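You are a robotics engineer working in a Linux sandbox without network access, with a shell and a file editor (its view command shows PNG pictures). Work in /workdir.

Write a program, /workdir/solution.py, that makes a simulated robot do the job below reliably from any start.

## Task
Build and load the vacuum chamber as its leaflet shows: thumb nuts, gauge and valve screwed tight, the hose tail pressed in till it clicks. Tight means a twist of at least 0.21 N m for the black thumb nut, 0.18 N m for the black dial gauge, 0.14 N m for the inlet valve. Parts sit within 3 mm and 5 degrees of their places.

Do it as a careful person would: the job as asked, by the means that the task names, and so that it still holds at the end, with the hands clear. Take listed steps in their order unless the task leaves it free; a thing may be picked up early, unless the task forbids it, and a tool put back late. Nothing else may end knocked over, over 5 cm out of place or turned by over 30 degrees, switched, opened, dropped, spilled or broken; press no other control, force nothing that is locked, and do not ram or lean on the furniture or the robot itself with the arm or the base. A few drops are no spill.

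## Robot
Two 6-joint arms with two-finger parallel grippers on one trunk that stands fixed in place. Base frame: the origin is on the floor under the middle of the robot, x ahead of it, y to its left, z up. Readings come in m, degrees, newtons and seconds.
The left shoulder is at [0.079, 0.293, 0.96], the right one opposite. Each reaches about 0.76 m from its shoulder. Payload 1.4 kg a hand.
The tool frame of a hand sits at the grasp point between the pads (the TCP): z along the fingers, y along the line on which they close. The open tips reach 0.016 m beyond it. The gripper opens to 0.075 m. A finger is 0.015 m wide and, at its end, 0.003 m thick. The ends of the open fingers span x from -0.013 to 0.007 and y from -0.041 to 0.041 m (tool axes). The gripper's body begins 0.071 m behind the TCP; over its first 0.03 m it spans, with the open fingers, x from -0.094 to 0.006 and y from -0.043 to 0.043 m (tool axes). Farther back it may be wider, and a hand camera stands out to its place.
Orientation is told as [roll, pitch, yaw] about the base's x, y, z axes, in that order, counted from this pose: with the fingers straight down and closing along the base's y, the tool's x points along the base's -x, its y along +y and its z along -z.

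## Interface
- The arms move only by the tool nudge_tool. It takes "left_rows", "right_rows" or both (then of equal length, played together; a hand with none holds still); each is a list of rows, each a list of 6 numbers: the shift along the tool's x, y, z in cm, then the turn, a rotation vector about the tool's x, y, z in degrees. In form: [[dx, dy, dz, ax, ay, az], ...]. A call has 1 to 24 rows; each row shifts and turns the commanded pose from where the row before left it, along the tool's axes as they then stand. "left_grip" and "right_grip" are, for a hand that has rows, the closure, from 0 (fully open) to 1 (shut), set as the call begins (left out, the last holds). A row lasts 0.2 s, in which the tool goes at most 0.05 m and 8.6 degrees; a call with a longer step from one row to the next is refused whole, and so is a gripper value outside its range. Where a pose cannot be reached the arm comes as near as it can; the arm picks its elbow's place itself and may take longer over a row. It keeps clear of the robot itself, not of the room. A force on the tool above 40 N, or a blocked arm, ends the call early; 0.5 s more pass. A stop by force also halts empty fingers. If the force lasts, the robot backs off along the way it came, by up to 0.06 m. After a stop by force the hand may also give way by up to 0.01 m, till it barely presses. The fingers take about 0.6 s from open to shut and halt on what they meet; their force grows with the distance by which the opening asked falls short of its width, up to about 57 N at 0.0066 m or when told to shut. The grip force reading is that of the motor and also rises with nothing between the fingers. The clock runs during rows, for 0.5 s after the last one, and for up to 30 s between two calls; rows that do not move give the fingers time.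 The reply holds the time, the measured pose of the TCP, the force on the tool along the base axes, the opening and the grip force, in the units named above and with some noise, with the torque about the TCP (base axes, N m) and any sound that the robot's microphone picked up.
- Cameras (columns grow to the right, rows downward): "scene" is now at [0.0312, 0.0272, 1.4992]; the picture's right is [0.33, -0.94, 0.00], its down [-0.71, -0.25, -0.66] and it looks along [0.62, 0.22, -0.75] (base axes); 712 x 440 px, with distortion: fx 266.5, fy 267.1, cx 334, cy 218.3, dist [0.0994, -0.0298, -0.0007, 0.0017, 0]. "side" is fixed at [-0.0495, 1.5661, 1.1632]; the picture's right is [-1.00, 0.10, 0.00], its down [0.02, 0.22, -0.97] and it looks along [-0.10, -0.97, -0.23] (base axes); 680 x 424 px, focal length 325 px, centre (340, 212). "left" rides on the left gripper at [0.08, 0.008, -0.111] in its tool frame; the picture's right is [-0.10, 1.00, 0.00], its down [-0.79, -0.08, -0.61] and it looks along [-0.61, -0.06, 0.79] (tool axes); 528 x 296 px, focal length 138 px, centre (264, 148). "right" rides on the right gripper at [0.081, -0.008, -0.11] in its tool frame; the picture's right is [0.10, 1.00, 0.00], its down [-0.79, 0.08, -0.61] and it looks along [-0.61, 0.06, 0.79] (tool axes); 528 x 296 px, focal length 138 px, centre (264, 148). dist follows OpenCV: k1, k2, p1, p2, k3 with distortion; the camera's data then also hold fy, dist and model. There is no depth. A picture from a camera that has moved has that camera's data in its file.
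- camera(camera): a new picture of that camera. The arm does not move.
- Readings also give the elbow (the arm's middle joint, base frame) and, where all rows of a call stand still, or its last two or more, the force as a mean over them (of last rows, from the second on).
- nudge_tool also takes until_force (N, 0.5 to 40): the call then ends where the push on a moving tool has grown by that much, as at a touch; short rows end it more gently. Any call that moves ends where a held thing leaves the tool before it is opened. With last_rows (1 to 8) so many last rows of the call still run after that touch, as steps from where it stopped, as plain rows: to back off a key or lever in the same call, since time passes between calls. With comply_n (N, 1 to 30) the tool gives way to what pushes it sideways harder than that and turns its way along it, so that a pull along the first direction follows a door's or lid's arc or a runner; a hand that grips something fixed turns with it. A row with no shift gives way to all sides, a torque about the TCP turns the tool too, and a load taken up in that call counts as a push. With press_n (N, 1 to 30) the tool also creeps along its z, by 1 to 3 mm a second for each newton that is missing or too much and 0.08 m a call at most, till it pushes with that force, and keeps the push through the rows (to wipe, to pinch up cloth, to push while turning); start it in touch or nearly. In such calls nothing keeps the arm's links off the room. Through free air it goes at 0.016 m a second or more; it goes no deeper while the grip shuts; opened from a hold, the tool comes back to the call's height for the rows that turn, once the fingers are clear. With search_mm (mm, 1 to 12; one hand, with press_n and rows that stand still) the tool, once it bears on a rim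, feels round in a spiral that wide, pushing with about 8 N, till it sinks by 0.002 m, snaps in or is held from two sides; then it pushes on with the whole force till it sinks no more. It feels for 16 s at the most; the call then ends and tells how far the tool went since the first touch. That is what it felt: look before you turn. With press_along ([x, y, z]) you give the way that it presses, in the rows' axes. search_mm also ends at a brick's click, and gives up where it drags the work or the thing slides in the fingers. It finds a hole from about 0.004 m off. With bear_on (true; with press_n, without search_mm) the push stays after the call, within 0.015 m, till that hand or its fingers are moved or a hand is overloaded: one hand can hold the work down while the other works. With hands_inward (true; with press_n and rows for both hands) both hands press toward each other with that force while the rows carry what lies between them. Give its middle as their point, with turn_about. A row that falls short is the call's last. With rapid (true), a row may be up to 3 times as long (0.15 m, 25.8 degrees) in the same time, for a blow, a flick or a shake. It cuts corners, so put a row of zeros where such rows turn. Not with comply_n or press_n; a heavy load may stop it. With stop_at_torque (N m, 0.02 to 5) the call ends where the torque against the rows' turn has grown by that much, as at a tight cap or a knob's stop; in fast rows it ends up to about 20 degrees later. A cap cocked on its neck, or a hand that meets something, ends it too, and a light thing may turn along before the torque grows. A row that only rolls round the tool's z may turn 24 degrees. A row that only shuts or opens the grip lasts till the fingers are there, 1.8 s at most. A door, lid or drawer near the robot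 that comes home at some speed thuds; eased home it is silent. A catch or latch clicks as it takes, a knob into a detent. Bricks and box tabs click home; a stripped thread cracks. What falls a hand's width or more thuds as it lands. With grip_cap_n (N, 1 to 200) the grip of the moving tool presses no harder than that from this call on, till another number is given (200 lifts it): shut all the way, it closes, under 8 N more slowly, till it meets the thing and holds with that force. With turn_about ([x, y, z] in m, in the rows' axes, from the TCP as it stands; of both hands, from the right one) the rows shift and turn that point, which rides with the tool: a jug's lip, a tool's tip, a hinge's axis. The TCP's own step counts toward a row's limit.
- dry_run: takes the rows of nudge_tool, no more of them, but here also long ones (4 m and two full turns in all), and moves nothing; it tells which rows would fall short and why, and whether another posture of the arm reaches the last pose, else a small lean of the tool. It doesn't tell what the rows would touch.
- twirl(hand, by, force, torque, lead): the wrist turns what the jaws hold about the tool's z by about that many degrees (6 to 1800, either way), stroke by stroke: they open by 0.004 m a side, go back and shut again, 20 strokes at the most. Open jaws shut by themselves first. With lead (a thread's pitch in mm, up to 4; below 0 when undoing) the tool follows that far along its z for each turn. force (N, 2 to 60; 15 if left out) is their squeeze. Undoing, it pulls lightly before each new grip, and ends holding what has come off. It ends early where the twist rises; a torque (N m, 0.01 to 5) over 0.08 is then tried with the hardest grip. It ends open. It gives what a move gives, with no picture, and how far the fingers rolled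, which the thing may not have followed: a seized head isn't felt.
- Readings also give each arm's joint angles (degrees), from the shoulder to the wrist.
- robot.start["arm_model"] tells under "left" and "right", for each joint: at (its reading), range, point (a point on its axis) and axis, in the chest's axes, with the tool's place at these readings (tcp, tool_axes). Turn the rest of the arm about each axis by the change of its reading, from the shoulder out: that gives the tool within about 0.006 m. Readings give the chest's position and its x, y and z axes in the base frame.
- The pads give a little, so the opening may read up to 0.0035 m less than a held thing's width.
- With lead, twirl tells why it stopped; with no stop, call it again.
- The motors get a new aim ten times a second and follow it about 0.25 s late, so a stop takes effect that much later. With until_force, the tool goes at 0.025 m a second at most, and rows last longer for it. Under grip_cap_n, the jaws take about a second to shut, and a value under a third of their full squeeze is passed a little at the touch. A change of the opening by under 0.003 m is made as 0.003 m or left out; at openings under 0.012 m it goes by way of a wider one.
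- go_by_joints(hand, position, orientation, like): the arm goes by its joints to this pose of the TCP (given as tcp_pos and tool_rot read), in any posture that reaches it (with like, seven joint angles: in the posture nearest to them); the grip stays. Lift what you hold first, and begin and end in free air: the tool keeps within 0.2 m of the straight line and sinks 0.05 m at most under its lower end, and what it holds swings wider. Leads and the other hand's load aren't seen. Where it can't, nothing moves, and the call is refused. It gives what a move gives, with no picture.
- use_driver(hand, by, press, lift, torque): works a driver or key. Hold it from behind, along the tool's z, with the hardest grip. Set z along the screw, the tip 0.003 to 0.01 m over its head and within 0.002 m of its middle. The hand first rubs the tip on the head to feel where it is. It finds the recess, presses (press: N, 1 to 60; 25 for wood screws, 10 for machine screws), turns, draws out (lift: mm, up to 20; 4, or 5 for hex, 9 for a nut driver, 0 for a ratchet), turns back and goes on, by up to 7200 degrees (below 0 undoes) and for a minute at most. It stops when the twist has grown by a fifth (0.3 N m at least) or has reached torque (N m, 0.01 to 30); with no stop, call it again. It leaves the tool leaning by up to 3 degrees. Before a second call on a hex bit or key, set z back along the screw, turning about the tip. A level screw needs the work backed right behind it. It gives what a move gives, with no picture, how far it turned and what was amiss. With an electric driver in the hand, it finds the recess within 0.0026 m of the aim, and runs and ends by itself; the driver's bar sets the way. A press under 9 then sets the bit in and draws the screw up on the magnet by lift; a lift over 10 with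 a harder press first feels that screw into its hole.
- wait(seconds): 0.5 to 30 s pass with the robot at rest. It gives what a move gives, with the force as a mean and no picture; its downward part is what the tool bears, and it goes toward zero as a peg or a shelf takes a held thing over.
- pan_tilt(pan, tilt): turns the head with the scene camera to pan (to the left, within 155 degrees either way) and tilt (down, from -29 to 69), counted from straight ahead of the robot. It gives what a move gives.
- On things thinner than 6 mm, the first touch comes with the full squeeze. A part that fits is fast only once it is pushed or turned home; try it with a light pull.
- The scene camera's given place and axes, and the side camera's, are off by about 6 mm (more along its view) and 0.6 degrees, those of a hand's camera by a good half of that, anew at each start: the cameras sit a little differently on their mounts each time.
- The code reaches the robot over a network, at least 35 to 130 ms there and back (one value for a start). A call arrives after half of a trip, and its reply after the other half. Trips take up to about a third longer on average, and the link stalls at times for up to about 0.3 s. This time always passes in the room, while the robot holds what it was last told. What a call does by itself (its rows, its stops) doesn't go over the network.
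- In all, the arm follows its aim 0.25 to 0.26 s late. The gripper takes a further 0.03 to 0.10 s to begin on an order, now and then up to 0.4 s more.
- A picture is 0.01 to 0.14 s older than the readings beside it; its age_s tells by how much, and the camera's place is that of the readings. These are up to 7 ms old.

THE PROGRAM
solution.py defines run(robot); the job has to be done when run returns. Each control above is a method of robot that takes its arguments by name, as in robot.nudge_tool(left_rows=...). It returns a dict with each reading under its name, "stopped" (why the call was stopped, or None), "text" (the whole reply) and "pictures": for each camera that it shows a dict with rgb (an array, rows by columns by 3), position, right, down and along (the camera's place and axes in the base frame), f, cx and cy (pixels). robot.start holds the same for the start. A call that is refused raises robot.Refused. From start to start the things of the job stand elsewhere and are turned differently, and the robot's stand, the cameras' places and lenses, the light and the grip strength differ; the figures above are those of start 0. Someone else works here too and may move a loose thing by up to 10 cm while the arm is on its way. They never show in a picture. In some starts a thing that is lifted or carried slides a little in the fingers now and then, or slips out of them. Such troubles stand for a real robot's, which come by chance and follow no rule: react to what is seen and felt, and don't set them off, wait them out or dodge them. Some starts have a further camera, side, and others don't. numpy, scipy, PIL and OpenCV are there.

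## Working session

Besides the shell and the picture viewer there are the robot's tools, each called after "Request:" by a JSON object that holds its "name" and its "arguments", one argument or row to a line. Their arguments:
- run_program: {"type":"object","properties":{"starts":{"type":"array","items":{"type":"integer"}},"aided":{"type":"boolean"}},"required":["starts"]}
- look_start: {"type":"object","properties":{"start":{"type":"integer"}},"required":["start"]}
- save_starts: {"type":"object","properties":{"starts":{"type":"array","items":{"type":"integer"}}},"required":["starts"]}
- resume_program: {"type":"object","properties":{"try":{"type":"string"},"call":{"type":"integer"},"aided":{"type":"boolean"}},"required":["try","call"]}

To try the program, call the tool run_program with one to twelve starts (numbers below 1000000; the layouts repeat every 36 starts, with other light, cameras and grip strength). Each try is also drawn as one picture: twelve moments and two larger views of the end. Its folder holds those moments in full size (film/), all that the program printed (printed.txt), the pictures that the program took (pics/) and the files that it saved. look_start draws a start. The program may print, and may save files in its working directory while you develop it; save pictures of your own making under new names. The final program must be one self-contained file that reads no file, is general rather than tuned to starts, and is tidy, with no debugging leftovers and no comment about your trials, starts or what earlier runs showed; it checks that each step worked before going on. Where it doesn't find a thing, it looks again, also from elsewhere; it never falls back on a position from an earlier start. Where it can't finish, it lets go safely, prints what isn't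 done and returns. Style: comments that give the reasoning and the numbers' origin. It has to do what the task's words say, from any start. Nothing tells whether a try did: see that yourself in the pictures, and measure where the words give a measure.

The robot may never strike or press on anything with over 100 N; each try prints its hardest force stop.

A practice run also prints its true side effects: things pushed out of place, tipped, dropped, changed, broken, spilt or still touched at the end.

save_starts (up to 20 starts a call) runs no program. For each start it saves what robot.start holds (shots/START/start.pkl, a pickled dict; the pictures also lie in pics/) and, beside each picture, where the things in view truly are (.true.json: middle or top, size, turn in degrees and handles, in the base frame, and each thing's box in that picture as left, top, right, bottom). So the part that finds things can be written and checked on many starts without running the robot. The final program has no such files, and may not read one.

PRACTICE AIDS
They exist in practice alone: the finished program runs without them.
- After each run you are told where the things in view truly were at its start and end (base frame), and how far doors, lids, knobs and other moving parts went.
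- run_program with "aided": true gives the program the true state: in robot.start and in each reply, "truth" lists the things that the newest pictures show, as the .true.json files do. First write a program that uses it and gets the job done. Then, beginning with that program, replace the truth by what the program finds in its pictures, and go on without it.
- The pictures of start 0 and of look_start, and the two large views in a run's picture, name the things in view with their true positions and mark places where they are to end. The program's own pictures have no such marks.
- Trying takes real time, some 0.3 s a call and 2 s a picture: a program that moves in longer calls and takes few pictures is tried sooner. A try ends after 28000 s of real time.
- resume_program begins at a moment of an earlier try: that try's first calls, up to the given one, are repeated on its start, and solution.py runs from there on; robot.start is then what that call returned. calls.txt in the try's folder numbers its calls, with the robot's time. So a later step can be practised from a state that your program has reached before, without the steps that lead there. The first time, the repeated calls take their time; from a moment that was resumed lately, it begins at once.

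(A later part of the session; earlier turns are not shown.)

```bash
cd /workdir && cat src/a_geometry.py src/b_shapes.py src/c_vision.py
```

```text
import copy
import itertools

import cv2
import numpy as np
from scipy.spatial import ConvexHull, cKDTree
from scipy.spatial.distance import cdist
from scipy.spatial.transform import Rotation

MM = 1e-3
DEG = np.pi / 180
EX, EY, EZ = np.eye(3)
FINGERS_DOWN = np.diag([-1.0, 1.0, -1.0])  # tool axes at roll = pitch = yaw = 0


class Failed(Exception):
    """A step, or one attempt at it, did not work out."""


# ---------------------------------------------------------------------------
# Poses: 4 x 4 matrices, in metres and radians; most helpers also take stacks.
# ---------------------------------------------------------------------------

def pose(rotation=None, at=(0, 0, 0)):
    T = np.eye(4)
    if rotation is not None:
        T[:3, :3] = rotation
    T[:3, 3] = at
    return T


def inverse(T):
    out = np.zeros_like(T)
    out[..., :3, :3] = np.swapaxes(T[..., :3, :3], -1, -2)
    out[..., :3, 3] = -np.einsum("...ji,...j->...i", T[..., :3, :3], T[..., :3, 3])
    out[..., 3, 3] = 1
    return out


def apply(T, points):
    return np.asarray(points, float) @ T[:3, :3].T + T[:3, 3]


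def turn(vector):
    return cv2.Rodrigues(np.asarray(vector, float))[0]


def turn_vector(rotation):
    return Rotation.from_matrix(rotation[..., :3, :3]).as_rotvec()


def flat(x=0.0, y=0.0, z=0.0, yaw=0.0):
    return pose(turn(yaw * EZ), (x, y, z))


def nudged(x):
    """The pose for a small shift x[:3] and turn x[3:]."""
    return pose(turn(x[3:]), x[:3])


def shifted(T, by):
    return pose(T[:3, :3], T[:3, 3] + by)


def yaw_of(T):
    return np.arctan2(T[1, 0] - T[0, 1], T[0, 0] + T[1, 1])


def tilt_of(T):
    return np.arccos(np.clip(T[2, 2], -1, 1))


def wrapped(angle, period=2 * np.pi):
    return (angle + period / 2) % period - period / 2


def norm(v):
    return np.sqrt(np.sum(np.square(v), axis=-1))


def unit(v):
    return v / (norm(v)[..., None] + 1e-12)


def hand_axes(heading, lean=0.0, roll=0.0):
    """Fingers down, rolled about themselves, then leaned out toward `heading`."""
    return turn(heading * EZ) @ turn(-lean * EY) @ turn(roll * EZ) @ FINGERS_DOWN


# ---------------------------------------------------------------------------
# Kinematics. The lengths are those of robot.start["arm_model"], turned to the
# posture with the upper arm upright, the forearm level and the fingers down.
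# ---------------------------------------------------------------------------

JOINTS = [0, 1, 3, 4, 5, 6]  # the third of the seven angles read is a dummy
SQUARE = np.array([0, 0, 90, 90, 90, 0]) * DEG
LOWEST = np.array([-148, -88, 2, -88, 2, -118]) * DEG
HIGHEST = np.array([173, 118, 175, 88, 178, 118]) * DEG
SHOULDER = np.array([0.020, 0, 0])
UPPER_ARM = np.array([0, 0, 0.264])
FOREARM = np.array([0.245, 0, 0.060])
WRIST_DROP = np.array([0, 0, -0.074])
WRIST_TO_TCP = np.array([0.044, 0, 0.1663])  # tool axes


def about(axis, angle):
    """Stack of rotations about base axis 0, 1 or 2."""
    R = np.zeros(np.shape(angle) + (3, 3))
    i, j = (axis + 1) % 3, (axis + 2) % 3
    R[..., axis, axis] = 1
    R[..., i, i] = R[..., j, j] = np.cos(angle)
    R[..., j, i] = np.sin(angle)
    R[..., i, j] = -R[..., j, i]
    return R


class Chain:
    def __init__(self, side):
        self.sign = 1 if side == "left" else -1
        self.root = np.array([0.06, 0.3 * self.sign, 0.96])

    def frames(self, q):
        """Tool pose, and a point on each joint's axis with its direction."""
        d, s = np.moveaxis(np.asarray(q) - SQUARE, -1, 0), self.sign
        r1 = about(2, -s * d[0])
        r2, r3, r4 = (r1 @ about(1, d[1:k].sum(0)) for k in (2, 3, 4))
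        r5 = r4 @ about(0, s * d[4])
        tool = r5 @ about(2, s * d[5]) @ FINGERS_DOWN
        shoulder = self.root + r1 @ SHOULDER
        elbow = shoulder + r2 @ UPPER_ARM
        knuckle = elbow + r3 @ FOREARM
        wrist = knuckle + r4 @ WRIST_DROP
        T = np.zeros(d.shape[1:] + (4, 4))
        T[..., :3, :3], T[..., :3, 3], T[..., 3, 3] = tool, wrist + tool @ WRIST_TO_TCP, 1
        points = np.stack([self.root + 0 * wrist, shoulder, elbow, knuckle, wrist, wrist], -2)
        axes = np.stack([-s * r1[..., 2], r1[..., 1], r1[..., 1], r1[..., 1],
                         s * r4[..., 0], s * r5[..., 2]], -2)
        return T, points, axes

    def tool(self, q):
        return self.frames(q)[0]

    def jacobian(self, q, point=(0, 0, 0)):
        """Shift of a point (tool axes) and turn of the tool, per joint angle."""
        T, points, axes = self.frames(q)
        return np.vstack([np.cross(axes, apply(T, point) - points).T, axes.T])

    def solve(self, T):
        """Elbow-up joint angles for tool poses; NaN where the arm is too short."""
        s = self.sign
        wrist = T[..., :3, 3] - T[..., :3, :3] @ WRIST_TO_TCP - self.root
        heading = np.arctan2(wrist[..., 1], wrist[..., 0])
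        M = about(2, -heading) @ T[..., :3, :3] @ FINGERS_DOWN
        pitch = np.arctan2(M[..., 0, 2], M[..., 2, 2])
        out = norm(wrist[..., :2]) - SHOULDER[0] - WRIST_DROP[2] * np.sin(pitch)
        up = wrist[..., 2] - WRIST_DROP[2] * np.cos(pitch)
        a, b, c = UPPER_ARM[2], norm(FOREARM), np.hypot(out, up)
        with np.errstate(invalid="ignore"):
            q2 = np.arctan2(out, up) - np.arccos((a * a + c * c - b * b) / (2 * a * c))
            q3 = np.arccos((c * c - a * a - b * b) / (2 * a * b)) - np.arctan2(FOREARM[0], FOREARM[2])
        return SQUARE + np.stack([-s * heading, q2, q3, pitch - q2 - q3,
                                  -s * np.arcsin(np.clip(M[..., 1, 2], -1, 1)),
                                  s * np.arctan2(M[..., 1, 0], M[..., 1, 1])], -1)

    def wrist_load(self, q):
        """Torque of the hand's weight (about 1.1 kg) on the three wrist joints."""
        T, points, axes = self.frames(q)
        middle = T[..., :3, 3] + T[..., :3, :3] @ np.array([-0.028, 0, -0.125])
        torque = np.sum(axes * np.cross(middle[..., None, :] - points, -11 * EZ), -1)
        return torque * np.array([0, 0, 0, 1, 1, 1])


# ---------------------------------------------------------------------------
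# Solids. A part is a list of them; they give its edges for the cameras, tell
# what they hide, and how far a point is from them. Sizes are given in mm.
# `tone` is the change of colour from outside an outline to inside it, as
# (brightness, red - green, blue - brightness); None where it has no fixed sign.
# ---------------------------------------------------------------------------

def spaced(length, pitch=2 * MM, least=2):
    count = max(least, int(round(length / pitch)))
    return (np.arange(count) + 0.5) / count


def edge(points, along, face_a, face_b, eye):
    """Samples of an edge between two faces: place, way, inward way, faces seen."""
    seen = sum((np.sum(n * (eye - points), -1) > 0).astype(int) for n in (face_a, face_b))
    wide = lambda v: np.broadcast_to(v, points.shape)
    return np.column_stack([points, wide(along), wide(-(face_a + face_b)), seen])


class Solid:
    def __init__(self, z, at=(0, 0), frame=None, edges="tbs", tone=None, clear=False, weight=1.0):
        self.low, self.high = z[0] * MM, z[1] * MM
        self.frame = pose(at=(at[0] * MM, at[1] * MM, 0)) if frame is None else frame
        self.local = inverse(self.frame)
        self.wanted, self.tone, self.clear, self.weight = edges, tone, clear, weight

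    def moved(self, T):
        twin = copy.copy(self)
        twin.frame, twin.local = T @ self.frame, inverse(T @ self.frame)
        return twin

    def curves(self, eye):
        """The wanted edges: t(op), b(ottom), s(ides); T and B are those of a hole."""
        for c in self.edges(apply(self.local, eye)):
            R = self.frame[:3, :3].T
            yield np.column_stack([apply(self.frame, c[:, :3]), c[:, 3:6] @ R, c[:, 6:9] @ R, c[:, 9]])

    def hides(self, points, eye):
        p = apply(self.local, points)
        way = apply(self.local, eye) - p
        length = norm(way)
        way = way / length[:, None]
        rise = np.where(np.abs(way[:, 2]) < 1e-9, 1e-9, way[:, 2])
        a, b = (self.low + 2e-5 - p[:, 2]) / rise, (self.high - 2e-5 - p[:, 2]) / rise
        near, far = np.maximum(np.minimum(a, b), 0), np.minimum(np.maximum(a, b), length)
        return self.chord(p[:, :2], way[:, :2], near, far) > 0.2 * MM

    def distance(self, points):
        p = apply(self.local, points)
        side = self.sideways(p[..., :2])
        ends = np.maximum(self.low - p[..., 2], p[..., 2] - self.high)
        return np.hypot(np.maximum(side, 0), np.maximum(ends, 0)) + np.minimum(np.maximum(side, ends), 0)


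class Round(Solid):
    def __init__(self, radius, z, hole=0.0, **more):
        super().__init__(z, **more)
        self.radius, self.hole = radius * MM, hole * MM

    def edges(self, eye):
        rims = (("t", self.radius, self.high, 1, 1), ("b", self.radius, self.low, 1, -1),
                ("T", self.hole, self.high, -1, 1), ("B", self.hole, self.low, -1, -1))
        for key, radius, z, outward, upward in rims:
            if key in self.wanted:
                a = 2 * np.pi * spaced(2 * np.pi * np.sqrt(radius * 6 * MM), 1.2 * MM)
                out = np.column_stack([np.cos(a), np.sin(a), 0 * a])
                yield edge(radius * out + z * EZ, np.cross(EZ, out), outward * out, upward * EZ, eye)
        if "s" in self.wanted:
            z = self.low + spaced(self.high - self.low) * (self.high - self.low)
            for side in (1, -1):
                a = np.arctan2(eye[1], eye[0]) + side * np.arccos(min(1, self.radius / norm(eye[:2])))
                out = np.array([np.cos(a), np.sin(a), 0])
                line = edge(self.radius * out + np.outer(z, EZ), EZ, out, out, eye)
                line[:, 9] = 1
                yield line

    def chord(self, p, way, near, far):
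        a, b, c = np.sum(way * way, 1) + 1e-12, np.sum(p * way, 1), np.sum(p * p, 1)

        def within(radius):
            half = np.sqrt(np.maximum(b * b - a * (c - radius ** 2), 0))
            return np.maximum(np.minimum(far, (half - b) / a) - np.maximum(near, (-half - b) / a), 0)
        return within(self.radius - 2e-5) - (within(self.hole + 2e-5) if self.hole else 0)

    def sideways(self, p):
        r = norm(p)
        return np.maximum(r - self.radius, self.hole - r) if self.hole else r - self.radius

    def footprint(self):
        a = 2 * np.pi * spaced(2 * np.pi * self.radius, 12 * MM, 8)
        return self.radius * np.column_stack([np.cos(a), np.sin(a)])


class Glass(Round):
    """A clear tube. Each wall that the eye looks through adds to its tint: those steps are its edges."""

    def edges(self, eye):
        a = 2 * np.pi * spaced(1, 1 / 120)
        out = np.column_stack([np.cos(a), np.sin(a), 0 * a])
        near = out @ eye > self.radius
        for z, upward in ((self.high, 1), (self.low, -1)):
            radius = np.where(near == (upward * (eye[2] - z) > 0), self.hole, self.radius)
            yield np.column_stack([radius[:, None] * out + z * EZ, np.cross(EZ, out), 0 * out - upward * EZ, 1 + 0 * a])
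        yield from super().edges(eye)


class Prism(Solid):
    """A convex polygon, corners counterclockwise, drawn out along z."""

    def __init__(self, corners, z, **more):
        super().__init__(z, **more)
        self.corners = np.array(corners, float) * MM
        self.sides = np.roll(self.corners, -1, 0) - self.corners
        self.normals = unit(self.sides[:, ::-1] * [1, -1])
        self.offsets = np.sum(self.normals * self.corners, 1)

    def edges(self, eye):
        faces = np.column_stack([self.normals, 0 * self.offsets])
        for k, (corner, side) in enumerate(zip(self.corners, self.sides)):
            line = np.r_[corner, 0] + np.outer(spaced(norm(side), least=1), np.r_[side, 0])
            for key, z, upward in (("t", self.high, EZ), ("b", self.low, -EZ)):
                if key in self.wanted:
                    yield edge(line + z * EZ, unit(np.r_[side, 0]), faces[k], upward, eye)
            if "s" in self.wanted:
                z = self.low + spaced(self.high - self.low) * (self.high - self.low)
                yield edge(np.r_[corner, 0] + np.outer(z, EZ), EZ, faces[k], faces[k - 1], eye)

    def chord(self, p, way, near, far):
        rate = way @ self.normals.T
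        rate = np.where(np.abs(rate) < 1e-9, 1e-9, rate)
        t = (self.offsets - 2e-5 - p @ self.normals.T) / rate
        return (np.minimum(np.where(rate > 0, t, 9).min(1), far)
                - np.maximum(np.where(rate < 0, t, -9).max(1), near))

    def sideways(self, p):
        return (p @ self.normals.T - self.offsets).max(-1)

    def footprint(self):
        return np.vstack([c + np.outer(spaced(norm(s), 12 * MM, 1) - spaced(norm(s), 12 * MM, 1)[0], s)
                          for c, s in zip(self.corners, self.sides)])


def box(x, y, z, **more):
    return Prism([(x[0], y[0]), (x[1], y[0]), (x[1], y[1]), (x[0], y[1])], z, **more)


def hexagon(radius, z, start=0.0, **more):
    a = start + np.arange(6) * np.pi / 3
    return Prism(radius * np.column_stack([np.cos(a), np.sin(a)]), z, **more)


class Wire:
    """A bare outline that hides nothing; `inward` points to the part's side of it."""
    clear, weight = True, 1.0

    def __init__(self, corners, inward, tone):
        self.corners, self.inward, self.tone = np.array(corners, float) * MM, np.array(inward, float), tone

    def curves(self, eye):
        for a, b in zip(self.corners, self.corners[1:]):
            line = a + np.outer(spaced(1, 0.125), b - a)
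            yield np.column_stack([line, np.tile(np.r_[unit(b - a), self.inward, 1], (len(line), 1))])


# ---------------------------------------------------------------------------
# Pictures, and fitting a part's edges to them
# ---------------------------------------------------------------------------

def sample(image, pixels):
    shape = pixels.shape[:-1]
    u, v = pixels.reshape(shape[0], -1, 2).astype(np.float32).transpose(2, 0, 1)
    out = cv2.remap(image, u, v, cv2.INTER_CUBIC, borderMode=cv2.BORDER_REPLICATE)
    return out.reshape(shape + image.shape[2:])


class View:
    """One picture as a pinhole camera at the pose T (x right, y down, z ahead)."""

    def __init__(self, picture):
        self.f = picture["f"]
        self.middle = np.array([picture["cx"], picture["cy"]]) - 0.5  # counted from pixel centres
        self.K = np.array([[self.f, 0, self.middle[0]], [0, self.f, self.middle[1]], [0, 0, 1]])
        self.rgb = np.ascontiguousarray(picture["rgb"])
        self.free = np.ones(self.rgb.shape[:2], np.uint8)  # 0 where the robot is in the way
        if "dist" in picture:
            lens = self.K.copy()
            lens[1, 1] = picture.get("fy", self.f)
            maps = cv2.initUndistortRectifyMap(lens, np.array(picture["dist"], float), None, self.K,
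                                               self.free.shape[::-1], cv2.CV_32FC1)
            self.rgb = cv2.remap(self.rgb, *maps, cv2.INTER_CUBIC)
            self.free = cv2.erode(cv2.remap(self.free, *maps, cv2.INTER_NEAREST), np.ones((5, 5)))
        axes = np.array([picture["right"], picture["down"], picture["along"]]).T
        self.T = pose(Rotation.from_matrix(axes).as_matrix(), picture["position"])
        self.arm = self.shares = None
        self.hands = []  # other hands that stood in the picture, as (solids, pose)
        self.balance(np.ones(3))

    def balance(self, gains):
        self.balanced = rgb = self.rgb.astype(np.float32) * np.asarray(gains, np.float32)
        light = rgb.mean(2)
        self.colour = cv2.GaussianBlur(np.dstack([light, rgb[..., 0] - rgb[..., 1], rgb[..., 2] - light]),
                                       (0, 0), 0.5)
        self.du, self.dv = (cv2.Scharr(self.colour, -1, *d) / 32 for d in ((1, 0), (0, 1)))

    def pixels(self, points):
        """Pixels of points in the camera's axes; those behind it land far outside."""
        ahead = points[..., 2:] > 0.01
        return np.where(ahead, points[..., :2] / np.maximum(points[..., 2:], 0.01) * self.f + self.middle, -99)

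    def project(self, points):
        return self.pixels(apply(inverse(self.T), points))

    def rays(self, pixels):
        flat_rays = np.concatenate([(pixels - self.middle) / self.f, np.ones(pixels.shape[:-1] + (1,))], -1)
        return unit(flat_rays @ self.T[:3, :3].T)

    def usable(self, pixels):
        rows, columns = self.free.shape
        u, v = np.moveaxis(np.round(pixels).astype(int), -1, 0)
        inside = (u > 1) & (u < columns - 2) & (v > 1) & (v < rows - 2)
        return inside & (self.free[np.clip(v, 0, rows - 1), np.clip(u, 0, columns - 1)] > 0)

    def cover(self, points, margin=2):
        """Mark the convex hull of these points (camera axes) as not usable."""
        points = points[points[:, 2] > 0.011]
        if len(points) > 2:
            hull = cv2.convexHull(np.round(np.clip(self.pixels(points), -3000, 3000)).astype(np.int32))
            cv2.fillConvexPoly(self.free, hull, 0)
            cv2.polylines(self.free, [hull], True, 0, 2 * margin)


class Outline:
    """The edges of solids at the pose T that a view can see, as short samples."""

    def __init__(self, view, solids, T, others=(), masked=True):
        self.view, self.to_camera = view, inverse(view.T) @ T
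        eye = inverse(self.to_camera)[:3, 3]
        curves = [(s, c) for s in solids for c in s.curves(eye)]
        per_curve = lambda values: np.repeat(np.array(values, float), [len(c) for _, c in curves], 0)
        data = np.vstack([c for _, c in curves])
        points, along, inward, faces = data[:, :3], data[:, 3:6], data[:, 6:9], data[:, 9]
        pixels = self.pixels(points)
        shown = (faces > 0) | (per_curve([s.clear for s, _ in curves]) > 0)
        for solid in solids:
            if not solid.clear:
                shown[shown] = ~solid.hides(points[shown], eye)
        self.whole = max(shown.sum(), 1)
        shown &= view.usable(pixels) if masked else pixels[:, 0] > 0
        for other_solids, other_T in [*others, *view.hands]:
            relative = inverse(other_T) @ T
            there, other_eye = apply(relative, points), apply(relative, eye)
            for solid in other_solids:
                if not solid.clear and shown.any():
                    shown[shown] = ~solid.hides(there[shown], other_eye)
        # A crease close beside an outline would only be drawn to that stronger edge.
        crease = faces == 2
        if (shown & crease).any() and (shown & ~crease).any():
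            gap = cKDTree(pixels[shown & ~crease]).query(pixels[shown & crease])[0]
            shown[shown & crease] = gap > 2.5
        step = self.pixels(points + 1e-4 * along) - pixels
        normals = unit(step[:, ::-1] * [1, -1])
        normals[np.sum(normals * (self.pixels(points + 1e-4 * inward) - pixels), 1) < 0] *= -1
        tones = per_curve([(0, 0, 0) if s.tone is None else s.tone for s, _ in curves])
        tones[crease] = 0
        # Samples closer than a pixel and a half share their evidence.
        weights = per_curve([s.weight for s, _ in curves]) * np.where(crease, 0.5, 1)
        weights *= np.clip(norm(step) * 1e4 * 1.5 * MM, 0.1, 1.5) / 1.5
        self.all_points, self.shown = points, shown
        self.points, self.at, self.normals = points[shown], pixels[shown], normals[shown]
        self.tones, self.weights = tones[shown], weights[shown]
        self.curve = per_curve(range(len(curves)))[shown]

    def pixels(self, points):
        return self.view.pixels(apply(self.to_camera, points))

    def strength(self, gradient):
        """Edge strength from colour gradients (sample, position, channel)."""
        signed = np.einsum("npc,nc->np", gradient, self.tones)
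        return np.where(self.tones.any(1)[:, None], signed, norm(gradient))

    def measure(self, reach):
        """Offset in pixels to the picture's edge along each normal, and its clarity."""
        offsets = np.arange(-reach - 0.5, reach + 0.75, 0.25)
        at = self.at[:, None] + offsets[:, None] * self.normals[:, None]
        own = (sample(self.view.du, at) * self.normals[:, None, :1]
               + sample(self.view.dv, at) * self.normals[:, None, 1:])
        # Pooling along the curve lifts faint edges over the grain and the wood's streaks.
        pooled, count = own.copy(), np.ones(len(own))
        for k in (1, 2):
            near = (self.curve[k:] == self.curve[:-k]) & (norm(self.at[k:] - self.at[:-k]) < 8)
            pooled[k:] += own[:-k] * near[:, None, None]
            pooled[:-k] += own[k:] * near[:, None, None]
            count[k:] += near
            count[:-k] += near
        strength = np.maximum(self.strength(pooled / count[:, None, None]), 0)
        inner = strength[:, 1:-1]
        peaks = (inner >= strength[:, :-2]) & (inner > strength[:, 2:])
        merit = peaks * np.sqrt(inner) * np.exp(-(offsets[1:-1] / reach) ** 2)
        best, rows = merit.argmax(1) + 1, np.arange(len(merit))
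        before, peak, after = (strength[rows, best + k] for k in (-1, 0, 1))
        offset = offsets[best] + 0.125 * (before - after) / np.minimum(before - 2 * peak + after, -1e-6)
        clarity = np.clip((peak - 1.5) / 6, 0, 1) * (merit.max(1) > 0)  # the grain gives about 1.5
        return np.where(clarity > 0, offset, 0), clarity

    def jacobian(self):
        """Pixels along the normals per shift and turn of the part, in its own axes."""
        p = apply(self.to_camera, self.points)
        slope = np.column_stack([self.normals, -np.sum(self.normals * p[:, :2], 1) / p[:, 2]])
        slope = (slope * self.view.f / p[:, 2:]) @ self.to_camera[:3, :3]
        return np.column_stack([slope, np.cross(self.points, slope)])

    def evidence(self, at):
        """How well edges run through the samples if they lay at these pixels (sample, trial, 2)."""
        rows, columns = self.view.free.shape
        u, v = np.moveaxis(np.round(at).astype(int), -1, 0)
        u, v = np.clip(u, 0, columns - 1), np.clip(v, 0, rows - 1)
        du, dv, n = self.view.du[v, u], self.view.dv[v, u], self.normals[:, None]
        across = self.strength(du * n[..., :1] + dv * n[..., 1:])
        merit = np.clip(across - 0.5 * np.abs(self.strength(du * n[..., 1:] - dv * n[..., :1])), 0, 8)
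        return self.weights @ merit / self.weights.sum()

    def best_shift(self, radius):
        """The shift in whole pixels that puts the outline on the most edges."""
        steps = np.arange(-radius, radius + 1)
        shifts = np.stack(np.meshgrid(steps, steps), -1).reshape(-1, 2)
        merit = self.evidence(self.at[:, None] + shifts) * (1 - 0.1 * (norm(shifts) / radius) ** 2)
        return shifts[merit.argmax()], merit.max()

    def best_slide(self, T, radius):
        """The same for a level shift of the part, which stands at T, by up to `radius`."""
        pixel = norm(apply(self.to_camera, self.points.mean(0))) / self.view.f
        steps = np.linspace(-radius, radius, 2 * int(min(radius / pixel, 25)) + 3)
        shifts = np.stack(np.meshgrid(steps, steps, 0), -1).reshape(-1, 3)
        merit = self.evidence(self.pixels(self.points[:, None] + shifts @ T[:3, :3]))
        merit *= 1 - 0.1 * (norm(shifts) / radius) ** 2
        return shifts[merit.argmax()], merit.max()


class Fit:
    """A part's pose from its edges in some views, held toward a prior.

    `spread` is the prior's standard deviation of shift (mm) and turn (degrees) in the
    part's axes, or its covariance. `match` is the share of the visible edges that were
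    found where the pose puts them, and `seen` the share of the part in the best view.
    """

    def __init__(self, views, solids, T, spread, others=(), reaches=(4, 3, 2, 1.5, 1.5), start=None,
                 masked=True):
        spread = np.array(spread, float)
        covariance = spread if spread.ndim == 2 else np.diag((spread * np.repeat([MM, DEG], 3)) ** 2)
        prior = np.linalg.inv(covariance)
        self.T, self.match, self.seen, self.information = T if start is None else start, 0.0, 0.0, prior
        for reach in reaches:
            outlines = [Outline(view, solids, self.T, others, masked) for view in views]
            outlines = [o for o in outlines if len(o.at) > 5]
            if not outlines:
                self.match = self.seen = 0.0
                return
            offset, clarity = np.hstack([o.measure(reach) for o in outlines])
            J, weights = np.vstack([o.jacobian() for o in outlines]), np.hstack([o.weights for o in outlines])
            back = inverse(self.T) @ T
            pull, step = prior @ np.r_[back[:3, 3], turn_vector(back)], np.zeros(6)
            for _ in range(6):
                miss = offset - J @ step
                # Neighbouring samples share their errors, so each counts as 0.7 px, not 0.3.
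                w = weights * clarity / (1 + (miss / (0.4 * reach)) ** 2) ** 2 / 0.7 ** 2
                self.information = J.T @ (J * w[:, None]) + prior
                step = np.linalg.solve(self.information, J.T @ (w * offset) + pull)
            self.T = self.T @ nudged(step)
            self.match = weights @ (clarity * (np.abs(miss) < 0.7)) / weights.sum()
            self.seen = max(len(o.at) / o.whole for o in outlines)
```

```bash
cd /workdir && cat src/d_arm.py src/e_calibration.py
```

```text
# ---------------------------------------------------------------------------
# One arm: its true pose, and moves that allow for its soft, sticky joints.
# A joint is a spring with dry friction: it trails its aim by a fixed angle while
# it slides and stands still inside that band. So the rows are worked out in joint
# space, with the aim led by that angle, and end with the aim in the band's middle.
# ---------------------------------------------------------------------------

TRAIL = np.array([0.55, 1.45, 1.05, 1.25, 1.0, 0.8]) * DEG  # aim minus reading, sliding
DRAG = np.array([0.2, 0.2, 0.2, 1.0, 1.0, 1.0])  # viscous lag, in rows
STIFFNESS = np.array([80.0, 80, 80, 10, 10, 10])  # N m / rad
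FLEX = np.array([0, 0, 0, 0.35, 0.6, 0.6]) * DEG  # bend past the encoder, per N m
WEIGHTS = {"tube": 2.1, "lid": 3.5, "sinker": 1.2, "gauge": 1.0, "valve": 0.8}  # N, felt at the wrist
FULL_OPENING = 75 * MM
ROW_SHIFT, ROW_TURN, CALL_ROWS = 0.049, 8.4 * DEG, 24  # just inside the limits of nudge_tool


class Link:
    """The robot's calls, keeping the newest readings."""

    def __init__(self, robot):
        self.robot, self.readings = robot, dict(robot.start)

    def call(self, name, **arguments):
        try:
            reply = getattr(self.robot, name)(**arguments)
        except self.robot.Refused as refusal:
            raise Failed(f"{name} was refused: {refusal}") from None
        self.readings.update(reply)
        return reply


class Arm:
    def __init__(self, link, side):
        self.link, self.side, self.chain, self.as_read = link, side, Chain(side), Chain(side)
        self.offsets = np.zeros(6)  # true minus read joint angles; see Calibration
        self.aim = self.read()
        self.mount = inverse(self.chain.tool(self.aim)) @ View(link.readings["pictures"][side]).T
        self.friction = np.column_stack([np.zeros(6), TRAIL])  # per joint: middle and half width of its band
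        self.doubt = np.tile(np.diag([0.4 * DEG, 0.15 * DEG]) ** 2, (6, 1, 1))
        self.kick = np.full((6, 2), 1.3) * TRAIL[:, None]  # pulse that just frees a joint, each way
        self.closure, self.held, self.in_hand, self.grasp = 0.0, None, np.eye(4), None

    def reading(self, name):
        return np.array(self.link.readings[f"{self.side}_{name}"])

    def read(self):
        """The angles are read to 0.1 degrees and the TCP to 0.1 mm; together they give about 0.03."""
        q = self.reading("joint angles")[JOINTS] * DEG
        T, J = self.as_read.tool(q), self.as_read.jacobian(q)
        axes = Rotation.from_euler("xyz", self.reading("tool_rot"), degrees=True).as_matrix() @ FINGERS_DOWN
        miss = np.r_[np.zeros(6), 4 * (self.reading("tcp_pos") - T[:3, 3]), turn_vector(axes @ T[:3, :3].T)]
        return q + np.linalg.lstsq(np.vstack([np.eye(6), 4 * J[:3], J[3:]]), miss, rcond=None)[0]

    def error(self, q):
        return self.offsets + FLEX * self.chain.wrist_load(q)

    @property
    def q(self):
        read = self.read()
        return read + self.error(read)

    @property
    def tool(self):
        return self.chain.tool(self.q)

    @property
    def opening(self):
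        return float(self.reading("opening"))

    def room(self, q):
        """The least angle between true joint angles and the ends of their ranges; -1 if unreachable."""
        read = q - self.offsets
        room = np.minimum(read - LOWEST, HIGHEST - read)
        room[..., 2] -= 20 * DEG  # the elbow is straight at 14 degrees, and of no use near there
        return np.nan_to_num(room.min(-1), nan=-1.0)

    def send(self, aims, **options):
        """Play joint aims as rows, split where a step is too long."""
        aims = np.clip(np.vstack([self.aim, aims]), LOWEST + 0.2 * DEG, HIGHEST - 0.2 * DEG)
        aims[0], aims[:, 2] = self.aim, np.maximum(aims[:, 2], 17 * DEG)
        played = [self.aim]
        for before, after in zip(aims, aims[1:]):
            step = inverse(self.chain.tool(before)) @ self.chain.tool(after)
            count = int(max(norm(step[:3, 3]) / ROW_SHIFT, norm(turn_vector(step)) / ROW_TURN) * 1.03) + 1
            played += list(np.linspace(before, after, count + 1)[1:])
        poses = self.chain.tool(np.array(played))
        steps = inverse(poses[:-1]) @ poses[1:]
        rows = np.column_stack([steps[:, :3, 3] * 100, turn_vector(steps) / DEG]).tolist()
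        for first in range(0, len(rows), CALL_ROWS):
            reply = self.link.call("nudge_tool", **{f"{self.side}_rows": rows[first:first + CALL_ROWS],
                                                    f"{self.side}_grip": self.closure}, **options)
            if reply["stopped"]:
                self.lose_aim()
                raise Failed(f"the {self.side} arm was stopped: {reply['stopped']}")
        self.aim = played[-1]

    def lose_aim(self):
        """After a stop the robot aims at where the arm stands."""
        self.aim = self.read()

    def bearing(self, q):
        """How far the joints give under the weight of what the hand holds."""
        if not self.held:
            return np.zeros(6)
        middle = apply(self.in_hand, self.held.corners.mean(0))
        return self.chain.jacobian(q, middle)[2] * WEIGHTS.get(self.held.kind, 0) / STIFFNESS

    def neutral(self, read):
        """The aim that lies in the middle of the joints' bands at these readings."""
        return read + self.friction[:, 0] + self.bearing(read)

    def follow(self, path, push=None, at=(0, 0, 0), hold=2, extra=None, **options):
        """Run along true joint angles, one a row.

        `push` is a wrench (tool on work, at a point of the tool) to build up on the way and keep,
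        or a pair of them for the start and the end.
        """
        start = self.read()
        path = np.vstack([start, path - self.error(np.asarray(path))])
        still = np.abs(path - start).max(0) < 0.1 * DEG
        path[:, still] = start[still]
        steps = np.diff(path, axis=0)
        speed = np.vstack([0 * start, (steps[:-1] + steps[1:]) / 2, 0 * start])
        way = np.zeros_like(path)
        for k in range(len(steps)):
            moving = np.clip(steps[k] / (0.03 * DEG), -1, 1)
            way[k + 1] = np.where(np.abs(moving) < 1, np.clip(way[k] + moving, -1, 1), moving)
        way[0] = way[1]
        aims = np.array([self.neutral(q) for q in path]) + self.friction[:, 1] * way + DRAG * speed
        aims = np.vstack([aims] + [aims[-1]] * hold)
        if push is not None:
            first, last = push if np.ndim(push) == 2 else (np.zeros(6), push)
            wrenches = np.linspace(first, last, len(aims))
            reads = np.vstack([path] + [path[-1]] * hold)
            return self.send(aims + [w @ self.chain.jacobian(q, at) / STIFFNESS for q, w in zip(reads, wrenches)],
                             **options)
        if extra is not None:
            return self.send(np.vstack([aims + extra, self.neutral(path[-1])]), **options)
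        self.send(np.vstack([aims, self.neutral(path[-1])]), **options)
        end = self.read()
        slid = (np.sum(steps[-4:] * way[-1], 0) > 0.2 * DEG) & (np.abs(end - start) > 0.15 * DEG)
        self.learn(path[-1] - end, way[-1], slid & (np.abs(way[-1]) == 1))

    def learn(self, short, way, slid):
        """Kalman update of each joint's band from how far it fell short; the band drifts with posture."""
        self.doubt[:, 0, 0] += (0.1 * DEG) ** 2
        for j in np.flatnonzero(slid):
            h = np.array([1, way[j]])
            gain = self.doubt[j] @ h / (h @ self.doubt[j] @ h + (0.15 * DEG) ** 2)
            self.friction[j] += gain * np.clip(short[j], -2 * DEG, 2 * DEG)
            self.doubt[j] -= np.outer(gain, h @ self.doubt[j])

    def timed(self, path, pace):
        """Rows along a joint path with a soft start and stop; `pace` is metres per row."""
        poses = self.chain.tool(path)
        steps = inverse(poses[:-1]) @ poses[1:]
        length = np.r_[0, np.cumsum(np.maximum(norm(steps[:, :3, 3]), 0.3 * norm(turn_vector(steps))) + 1e-9)]
        count = int(length[-1] / pace) + 2
        speed = np.minimum(np.minimum(np.arange(count) + 1, count - np.arange(count)), 3.0)
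        at = np.cumsum(speed) / speed.sum() * length[-1]
        return np.column_stack([np.interp(at, length, joint) for joint in path.T])

    def line(self, goal, start=None, count=12):
        """Joint angles along the straight way of the tool to a pose."""
        start = self.tool if start is None else start
        share = np.linspace(0, 1, count)[:, None]
        poses = np.tile(np.eye(4), (count, 1, 1))
        poses[:, :3, 3] = start[:3, 3] + share * (goal[:3, 3] - start[:3, 3])
        poses[:, :3, :3] = start[:3, :3] @ Rotation.from_rotvec(share * turn_vector(inverse(start) @ goal)).as_matrix()
        return self.chain.solve(poses)

    def move(self, goal, pace=0.008, **options):
        path = self.line(goal)
        if np.isnan(path).any() or self.room(path[-1]) < -0.5 * DEG:
            raise Failed(f"out of the {self.side} arm's reach")
        self.follow(self.timed(path, pace), **options)

    def rest(self, rows=1):
        """Put the aim in the middle of the bands where the arm stands: it then presses on nothing."""
        self.send([self.neutral(self.read())] * rows)

    def set_opening(self, opening):
        """The fingers go there as the next move begins."""
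        self.closure = float(np.clip(1 - opening / FULL_OPENING, 0, 1))

    def grip(self, opening, rows=4, **options):
        self.set_opening(opening)
        self.send([self.aim] * rows, **options)

    def swung(self, q, point, height):
        """Joint angles with a point of the tool brought to a height by the shoulder alone."""
        q = q.copy()
        for _ in range(3):
            q[1] += (height - apply(self.chain.tool(q), point)[2]) / self.chain.jacobian(q, point)[2, 1]
        return q

    def sink(self, point, height, tries=3):
        """Lower a point of the tool by the shoulder alone: the other joints stay stuck, so the way is known.

        So slow a move meets more friction. Each try adds what the last fell short, up to about 4 N.
        """
        extra = 0.25 * DEG
        for _ in range(tries):
            start = self.q
            end = self.swung(start, point, height)
            if end[1] - start[1] < 0.09 * DEG:
                return
            self.follow(self.timed(np.linspace(start, end, 5), 0.004), extra=extra * np.eye(6)[1])
            extra = min(extra + 0.7 * (end[1] - self.q[1]), 1.2 * DEG)

    def landing_miss(self, frame, goal):
        """Shift (x, y) and yaw from where sinking would bring a frame of the tool to `goal`."""
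        landed = self.chain.tool(self.swung(self.q, frame[:3, 3], goal[2, 3])) @ frame
        return np.r_[goal[:2, 3] - landed[:2, 3], turn_vector(goal @ inverse(landed))[2]]

    def jog(self, frame, miss, lever, least, peck=False):
        """One small step of a frame of the tool by `miss`; yaw counts as much as it moves a point at `lever`.

        The big joints jump by millimetres when they break free. The wrist's joints, given
        one-row pulses, step by about 0.45 of what the pulse has over their breakaway.
        With `peck` the shoulder lifts the tool a little for the step and then presses it down with about 3 N.
        """
        before, size = self.read(), 3 if lever else 2
        J = self.chain.jacobian(self.q, frame[:3, 3])[[0, 1, 5]] * [[1], [1], [lever]]
        joints = max(([3, 4, 5][:size], [3, 0, 5][:size], [2, 4, 5][:size]),
                     key=lambda some: abs(np.linalg.det(J[:size, some])) * (4 if some[:2] == [3, 4] else 1))
        want, pulse = np.zeros(6), np.zeros(6)
        want[joints] = np.linalg.solve(J[:size, joints], (miss * [1, 1, lever])[:size])
        joints = [j for j in joints if norm(J[:, j] * want[j]) > least]
        for j in joints:
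            pulse[j] = np.sign(want[j]) * (self.kick[j, int(want[j] > 0)] + 2.0 * min(abs(want[j]), DEG))
        middle, after = self.neutral(before), np.clip(want, -0.5 * DEG, 0.5 * DEG)
        if peck:
            shoulder = np.outer(self.friction[1, 1] * np.array([-1, -1, -1, 0, 1, 1, 1])
                                + np.array([-0.7, -0.7, -0.5, 0, 0.3, 0.7, 0.9]) * DEG, np.eye(6)[1])
            self.send(middle + shoulder + [0 * pulse, 0 * pulse, pulse, after, after, after, after])
        else:
            self.send([middle + pulse, middle + after])
        moved = self.read() - before
        for j in joints:
            short = min(abs(want[j]), DEG) - moved[j] * np.sign(want[j])
            stuck = abs(moved[j]) < 0.06 * DEG
            self.kick[j, int(want[j] > 0)] += np.clip(0.8 * short + 0.1 * DEG * stuck, -0.4 * DEG, 0.4 * DEG)
        self.kick = np.clip(self.kick, 0.3 * TRAIL[:, None], 2.5 * TRAIL[:, None])

    def trim(self, frame, goal, within, lever=0.0, tries=6):
        """Bring the landing miss under `within`."""
        for _ in range(tries):
            miss = self.landing_miss(frame, goal)
            if norm(miss * [1, 1, lever]) < within:
                return
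            self.jog(frame, miss, lever, within / 2)

    def hover(self, frame, goal, height):
        """The tool's pose from which sinking by `height` brings a frame of the tool to `goal`."""
        q = self.chain.solve(goal @ inverse(frame))
        if self.room(q) < -0.5 * DEG:
            raise Failed(f"out of the {self.side} arm's reach")
        return self.chain.tool(self.swung(q, frame[:3, 3], goal[2, 3] + height))

    def look(self):
        view = View(self.link.call("camera", camera=self.side)["pictures"][self.side])
        view.arm, view.read, view.opening = self, self.read(), self.opening
        self.locate(view)
        for hull in hand_hulls(view.opening):
            view.cover(apply(inverse(self.mount), hull))
        return view

    def locate(self, view):
        view.tool = self.chain.tool(view.read + self.error(view.read))
        view.T = view.tool @ self.mount


# The finger in the tool's axes (mm), measured with both hands' cameras: at each z the
# x of its back edge and its thickness. Its front face is at x = 6, its pad is flat.
FINGER = np.array([(14.5, -9.8, 1.9), (8, -15.8, 3.1), (0, -21.6, 4.6), (-10, -28.1, 6.2),
                   (-25, -37.2, 12.4), (-45, -50.9, 20.8), (-71, -94, 24)])
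FINGER_FRONT, FINGER_END = 6.0, 15.4
PAD_THICKNESS = 0.9  # the fingers look that much farther out than the opening reads
DARK = (-1, 0, 0)


def finger_outline(opening):
    wires, pad = [], opening / MM / 2 + PAD_THICKNESS
    for side in (1, -1):
        if pad > 10:
            wires.append(Wire([(x, side * pad, z) for z, x, _ in FINGER[:6]], (0, side, 0), DARK))
        wires.append(Wire([(FINGER_FRONT, side * (pad + t), z) for z, _, t in FINGER[:6]], (0, -side, 0), DARK))
        wires.append(Wire([(FINGER_FRONT, side * (pad + y), FINGER_END) for y in (0.3, 1.5)], -EZ, DARK))
    return wires


def hand_hulls(opening):
    """Convex pieces of the hand that stand in its own camera's picture."""
    pad = opening / MM / 2 + PAD_THICKNESS
    hulls = [list(itertools.product((-94, 8), (-46, 46), (-71, -100))),
             list(itertools.product((-80, 20), (-36, 36), (-85, -135)))]
    for side, first in itertools.product((1, -1), range(len(FINGER) - 1)):
        hulls.append([(x, side * (pad + y), z + (z > 10)) for z, back, thick in FINGER[first:first + 2]
                      for x, y in ((back, 0), (FINGER_FRONT, 0), (FINGER_FRONT, thick))])
    return [np.array(hull, float) * MM for hull in hulls]


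def hand_solids(opening, sign):
    """The hand as it hides things from other cameras, in the tool's axes."""
    sideways, pad = pose(turn(-90 * DEG * EX)), opening / MM / 2 + PAD_THICKNESS
    solids = [box((-95, 9), (-45, 45), (-100, -70)), Round(33, (-220, -100), at=(-44, 0)),
              box((68, 106), (8 * sign - 22, 8 * sign + 22), (-138, -100)), box((0, 70), (-10, 18), (-128, -112))]
    for (z0, back0, _), (z1, back1, thick) in ((FINGER[0], FINGER[3]), (FINGER[3], FINGER[5]), (FINGER[5], FINGER[6])):
        corners = [(back0 - 1, -z0 - 1.5), (FINGER_FRONT + 1, -z0 - 1.5), (FINGER_FRONT + 1, -z1), (back1 - 1, -z1)]
        solids += [Prism(corners, y, frame=sideways) for y in ((pad, pad + thick), (-pad - thick, -pad))]
    return solids


# ---------------------------------------------------------------------------
# Calibration. The hands lie degrees off their readings because each joint's zero is
# off; that, and how each camera sits, is found from features that several pictures share.
# ---------------------------------------------------------------------------

def features(view):
    """SIFT on the picture as it would look straight down, and square to the leaflets."""
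    grey, sift = cv2.cvtColor(view.rgb, cv2.COLOR_RGB2GRAY), cv2.SIFT_create(1200, contrastThreshold=0.02)
    focal = max(260.0, 1.3 * view.f)
    places, marks = [np.zeros((0, 2))], [np.zeros((0, 128), np.float32)]
    for ahead in (-EZ, unit(np.array([0.84, 0, -0.53]))):
        H = (np.array([[focal, 0, 450], [0, focal, 450], [0, 0, 1]])
             @ np.array([-EY, np.cross(ahead, -EY), ahead]) @ view.T[:3, :3] @ np.linalg.inv(view.K))
        image = cv2.warpPerspective(grey, H, (900, 900), flags=cv2.INTER_CUBIC)
        mask = cv2.erode(cv2.warpPerspective(view.free * 255, H, (900, 900)), np.ones((13, 13)))
        keys, found = sift.detectAndCompute(image, mask)
        if keys:
            # OpenCV's SIFT gives places a quarter of a pixel too far.
            back = np.column_stack([np.array([k.pt for k in keys]) - 0.25, np.ones(len(keys))]) @ np.linalg.inv(H).T
            ahead_of_lens = back[:, 2] > 0
            places.append((back[:, :2] / back[:, 2:])[ahead_of_lens])
            marks.append(np.sqrt(found / found.sum(1, keepdims=True))[ahead_of_lens])
    return np.vstack(places), np.vstack(marks)


def shared_features(views):
    found, pairs = [features(view) for view in views], []
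    for (i, (a, marks_a)), (j, (b, marks_b)) in itertools.combinations(enumerate(found), 2):
        if len(a) and len(b) and norm(views[i].T[:3, 3] - views[j].T[:3, 3]) > 0.03:
            alike = marks_a @ marks_b.T
            partner = alike.argmax(1)
            mutual = (alike.argmax(0)[partner] == np.arange(len(a))) & (alike.max(1) > 0.93)
            pairs.append((i, j, a[mutual], b[partner[mutual]]))
    return pairs


def ray_gaps(a, b, pixels_a, pixels_b, limit):
    """Angles by which matched rays miss each other, and their slopes by both cameras' poses."""
    ray_a, ray_b, baseline = a.rays(pixels_a), b.rays(pixels_b), b.T[:3, 3] - a.T[:3, 3]
    cos = np.sum(ray_a * ray_b, 1)
    far_a = (ray_a @ baseline - cos * (ray_b @ baseline)) / (1 - cos ** 2 + 1e-9)
    far_b = (cos * (ray_a @ baseline) - ray_b @ baseline) / (1 - cos ** 2 + 1e-9)
    to_a = (ray_a * far_a[:, None] + ray_b * far_b[:, None] + baseline) / 2
    to_b = to_a - baseline
    scale = 1 / np.hypot(far_a, far_b)
    gap = unit(np.cross(ray_a, ray_b)) @ baseline * scale
    height = a.T[2, 3] + to_a[:, 2]
    good = ((np.abs(gap) < limit) & (np.minimum(far_a, far_b) > 0.06) & (np.maximum(far_a, far_b) < 1.3)
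            & (cos < np.cos(5 * DEG)) & (height > 0.68) & (height < 1.15))
    n = unit(np.cross(to_a, to_b))
    slopes = np.hstack([-n, -np.cross(to_a, n), n, np.cross(to_b, n)]) * scale[:, None]
    return gap[good], slopes[good]


def finger_sighting(arm, views):
    """The fingertips tell where the camera sits on the hand, which no feature in the room does."""
    own, wires = [copy.copy(view) for view in views if view.arm is arm], finger_outline(FULL_OPENING)
    for view in own:
        view.T = arm.mount
    shift, _ = max((Outline(view, wires, np.eye(4), masked=False).best_shift(9) for view in own),
                   key=lambda found: found[1])
    return Fit(own, wires, np.eye(4), (4, 4, 4, 0.4, 0.4, 0.4), reaches=(5, 5, 4, 3, 2, 1.5, 1.5),
               start=pose(at=arm.mount[:3, :2] @ shift * 0.12 / own[0].f), masked=False)


SHARED = 36  # unknowns that hold for all pictures


class Calibration:
    """Sets the arms' offsets and mounts, and the poses of the views, by least squares.

    The unknowns are, per arm, 6 offsets, 6 mount errors and the shift of its root; 6 for the scene camera;
    for each picture the little that these leave over (play in the gears); and the poses of parts.
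    """

    def __init__(self, arms, views):
        self.arms, self.views, self.things = arms, views, []
        self.mounts, self.given = [arm.mount for arm in arms], [view.T for view in views]
        self.sightings, self.pairs = [finger_sighting(arm, views) for arm in arms], shared_features(views)
        mount = np.repeat([3 * MM, 0.35 * DEG], 3)
        joints, root = np.array([0.5, 0.5, 0.4, 2.5, 1.5, 2.5]) * DEG, np.array([1.5, 2.5, 4]) * MM
        self.spread = np.concatenate([joints, mount, root] * 2 + [2 * mount]
                                     + [np.repeat([0.5 * MM, 0.12 * DEG], 3)] * len(views))
        self.x = np.zeros(len(self.spread))
        for limit in np.repeat([0.1, 0.04, 0.015, 0.007, 0.004], 3):
            matches = self.improve(limit)
        if any(sum(n for n, view in zip(matches, views) if view.arm is arm) < 300 for arm in arms):
            raise Failed("too few shared features to calibrate the arms")

    def level(self, things, heights):
        """Go on with parts that are known to stand level at these heights."""
        self.things = things
        for thing, height in zip(things, heights):
            level = flat(*thing.T[:2, 3], height, yaw_of(thing.T))
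            self.given.append(level)
            self.x = np.r_[self.x, thing.T[:3, 3] - level[:3, 3], turn_vector(thing.T @ inverse(level))]
            self.spread = np.r_[self.spread, np.array([50, 50, 0.7]) * MM, np.array([0.1, 0.1, 10]) * DEG]
        for reach in (2, 2, 1.5, 1.5):
            self.improve(0.004, reach)

    def place(self, x):
        for k, arm in enumerate(self.arms):
            arm.offsets, mount, root = np.split(x[15 * k:15 * k + 15], (6, 12))
            arm.mount = nudged(mount) @ self.mounts[k]
            # The fingertips are only millimetres off: the root's place makes up for the wrist's pitch.
            arm.chain.root = arm.as_read.root + root + 0.29 * arm.offsets[3] * EX
        self.head_error = nudged(x[30:SHARED])
        for k, item in enumerate(self.views + self.things):
            if k >= len(self.views):
                item.T = self.given[k]
            elif item.arm:
                item.arm.locate(item)
            else:
                item.T = self.given[k] @ self.head_error
            rest = x[SHARED + 6 * k:SHARED + 6 * k + 6]
            item.T = pose(turn(rest[3:]) @ item.T[:3, :3], item.T[:3, 3] + rest[:3])
        return np.array([item.T for item in self.views + self.things])

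    def equations(self, limit, reach):
        """For pairs of poses: their numbers, the misses, and the misses' slopes and weights."""
        for i, j, pixels_a, pixels_b in self.pairs:
            gap, slopes = ray_gaps(self.views[i], self.views[j], pixels_a, pixels_b, limit)
            if len(gap) >= 6:
                yield i, j, gap, slopes, 1 / (1 + (4 * gap / limit) ** 2) ** 2 / max(limit / 2, 0.004) ** 2
        for (i, view), (k, thing) in itertools.product(enumerate(self.views), enumerate(self.things)):
            if view.usable(view.project(thing.T[:3, 3])):
                outline = Outline(view, thing.solids, thing.T, [(t.solids, t.T) for t in self.things if t is not thing])
                if len(outline.at) > 20:
                    offset, clarity = outline.measure(reach)
                    shift, spin = (part @ thing.T[:3, :3].T for part in np.hsplit(outline.jacobian(), 2))
                    slopes = np.hstack([shift, spin + np.cross(thing.T[:3, 3] - view.T[:3, 3], shift), -shift, -spin])
                    weights = outline.weights * clarity / (1 + (offset / (0.4 * reach)) ** 2) ** 2
                    yield i, len(self.views) + k, offset, slopes, weights / 1.5 ** 2

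    def improve(self, limit, reach=None):
        count = len(self.x) - SHARED
        moved, poses = [self.place(self.x + 1e-6 * e) for e in np.eye(len(self.x))[:SHARED]], self.place(self.x)
        by_unknown = np.hstack([np.array([np.hstack([m[:, :3, 3] - poses[:, :3, 3], turn_vector(
            m[:, :3, :3] @ poses[:, :3, :3].transpose(0, 2, 1))]).ravel() / 1e-6 for m in moved]).T, np.eye(count)])
        H, g, matches = np.zeros((count, count)), np.zeros(count), np.zeros(len(poses))
        for i, j, miss, slopes, weights in self.equations(limit, reach):
            both = np.r_[6 * i:6 * i + 6, 6 * j:6 * j + 6]
            H[np.ix_(both, both)] += slopes.T @ (slopes * weights[:, None])
            g[both] -= slopes.T @ (weights * miss)
            matches[[i, j]] += len(miss)
        H, g = by_unknown.T @ H @ by_unknown + np.diag(self.spread ** -2), by_unknown.T @ g - self.x / self.spread ** 2
        for k, fit in enumerate(self.sightings):
            # Less weight than the fit claims: its pictures all show the same edges.
            own, seen, weight = slice(15 * k + 6, 15 * k + 12), inverse(fit.T), fit.information / 3
            H[own, own] += weight
            g[own] += weight @ (np.r_[seen[:3, 3], turn_vector(seen)] - self.x[own])
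        self.x = self.x + np.linalg.solve(H, g)
        self.place(self.x)
        return matches
```

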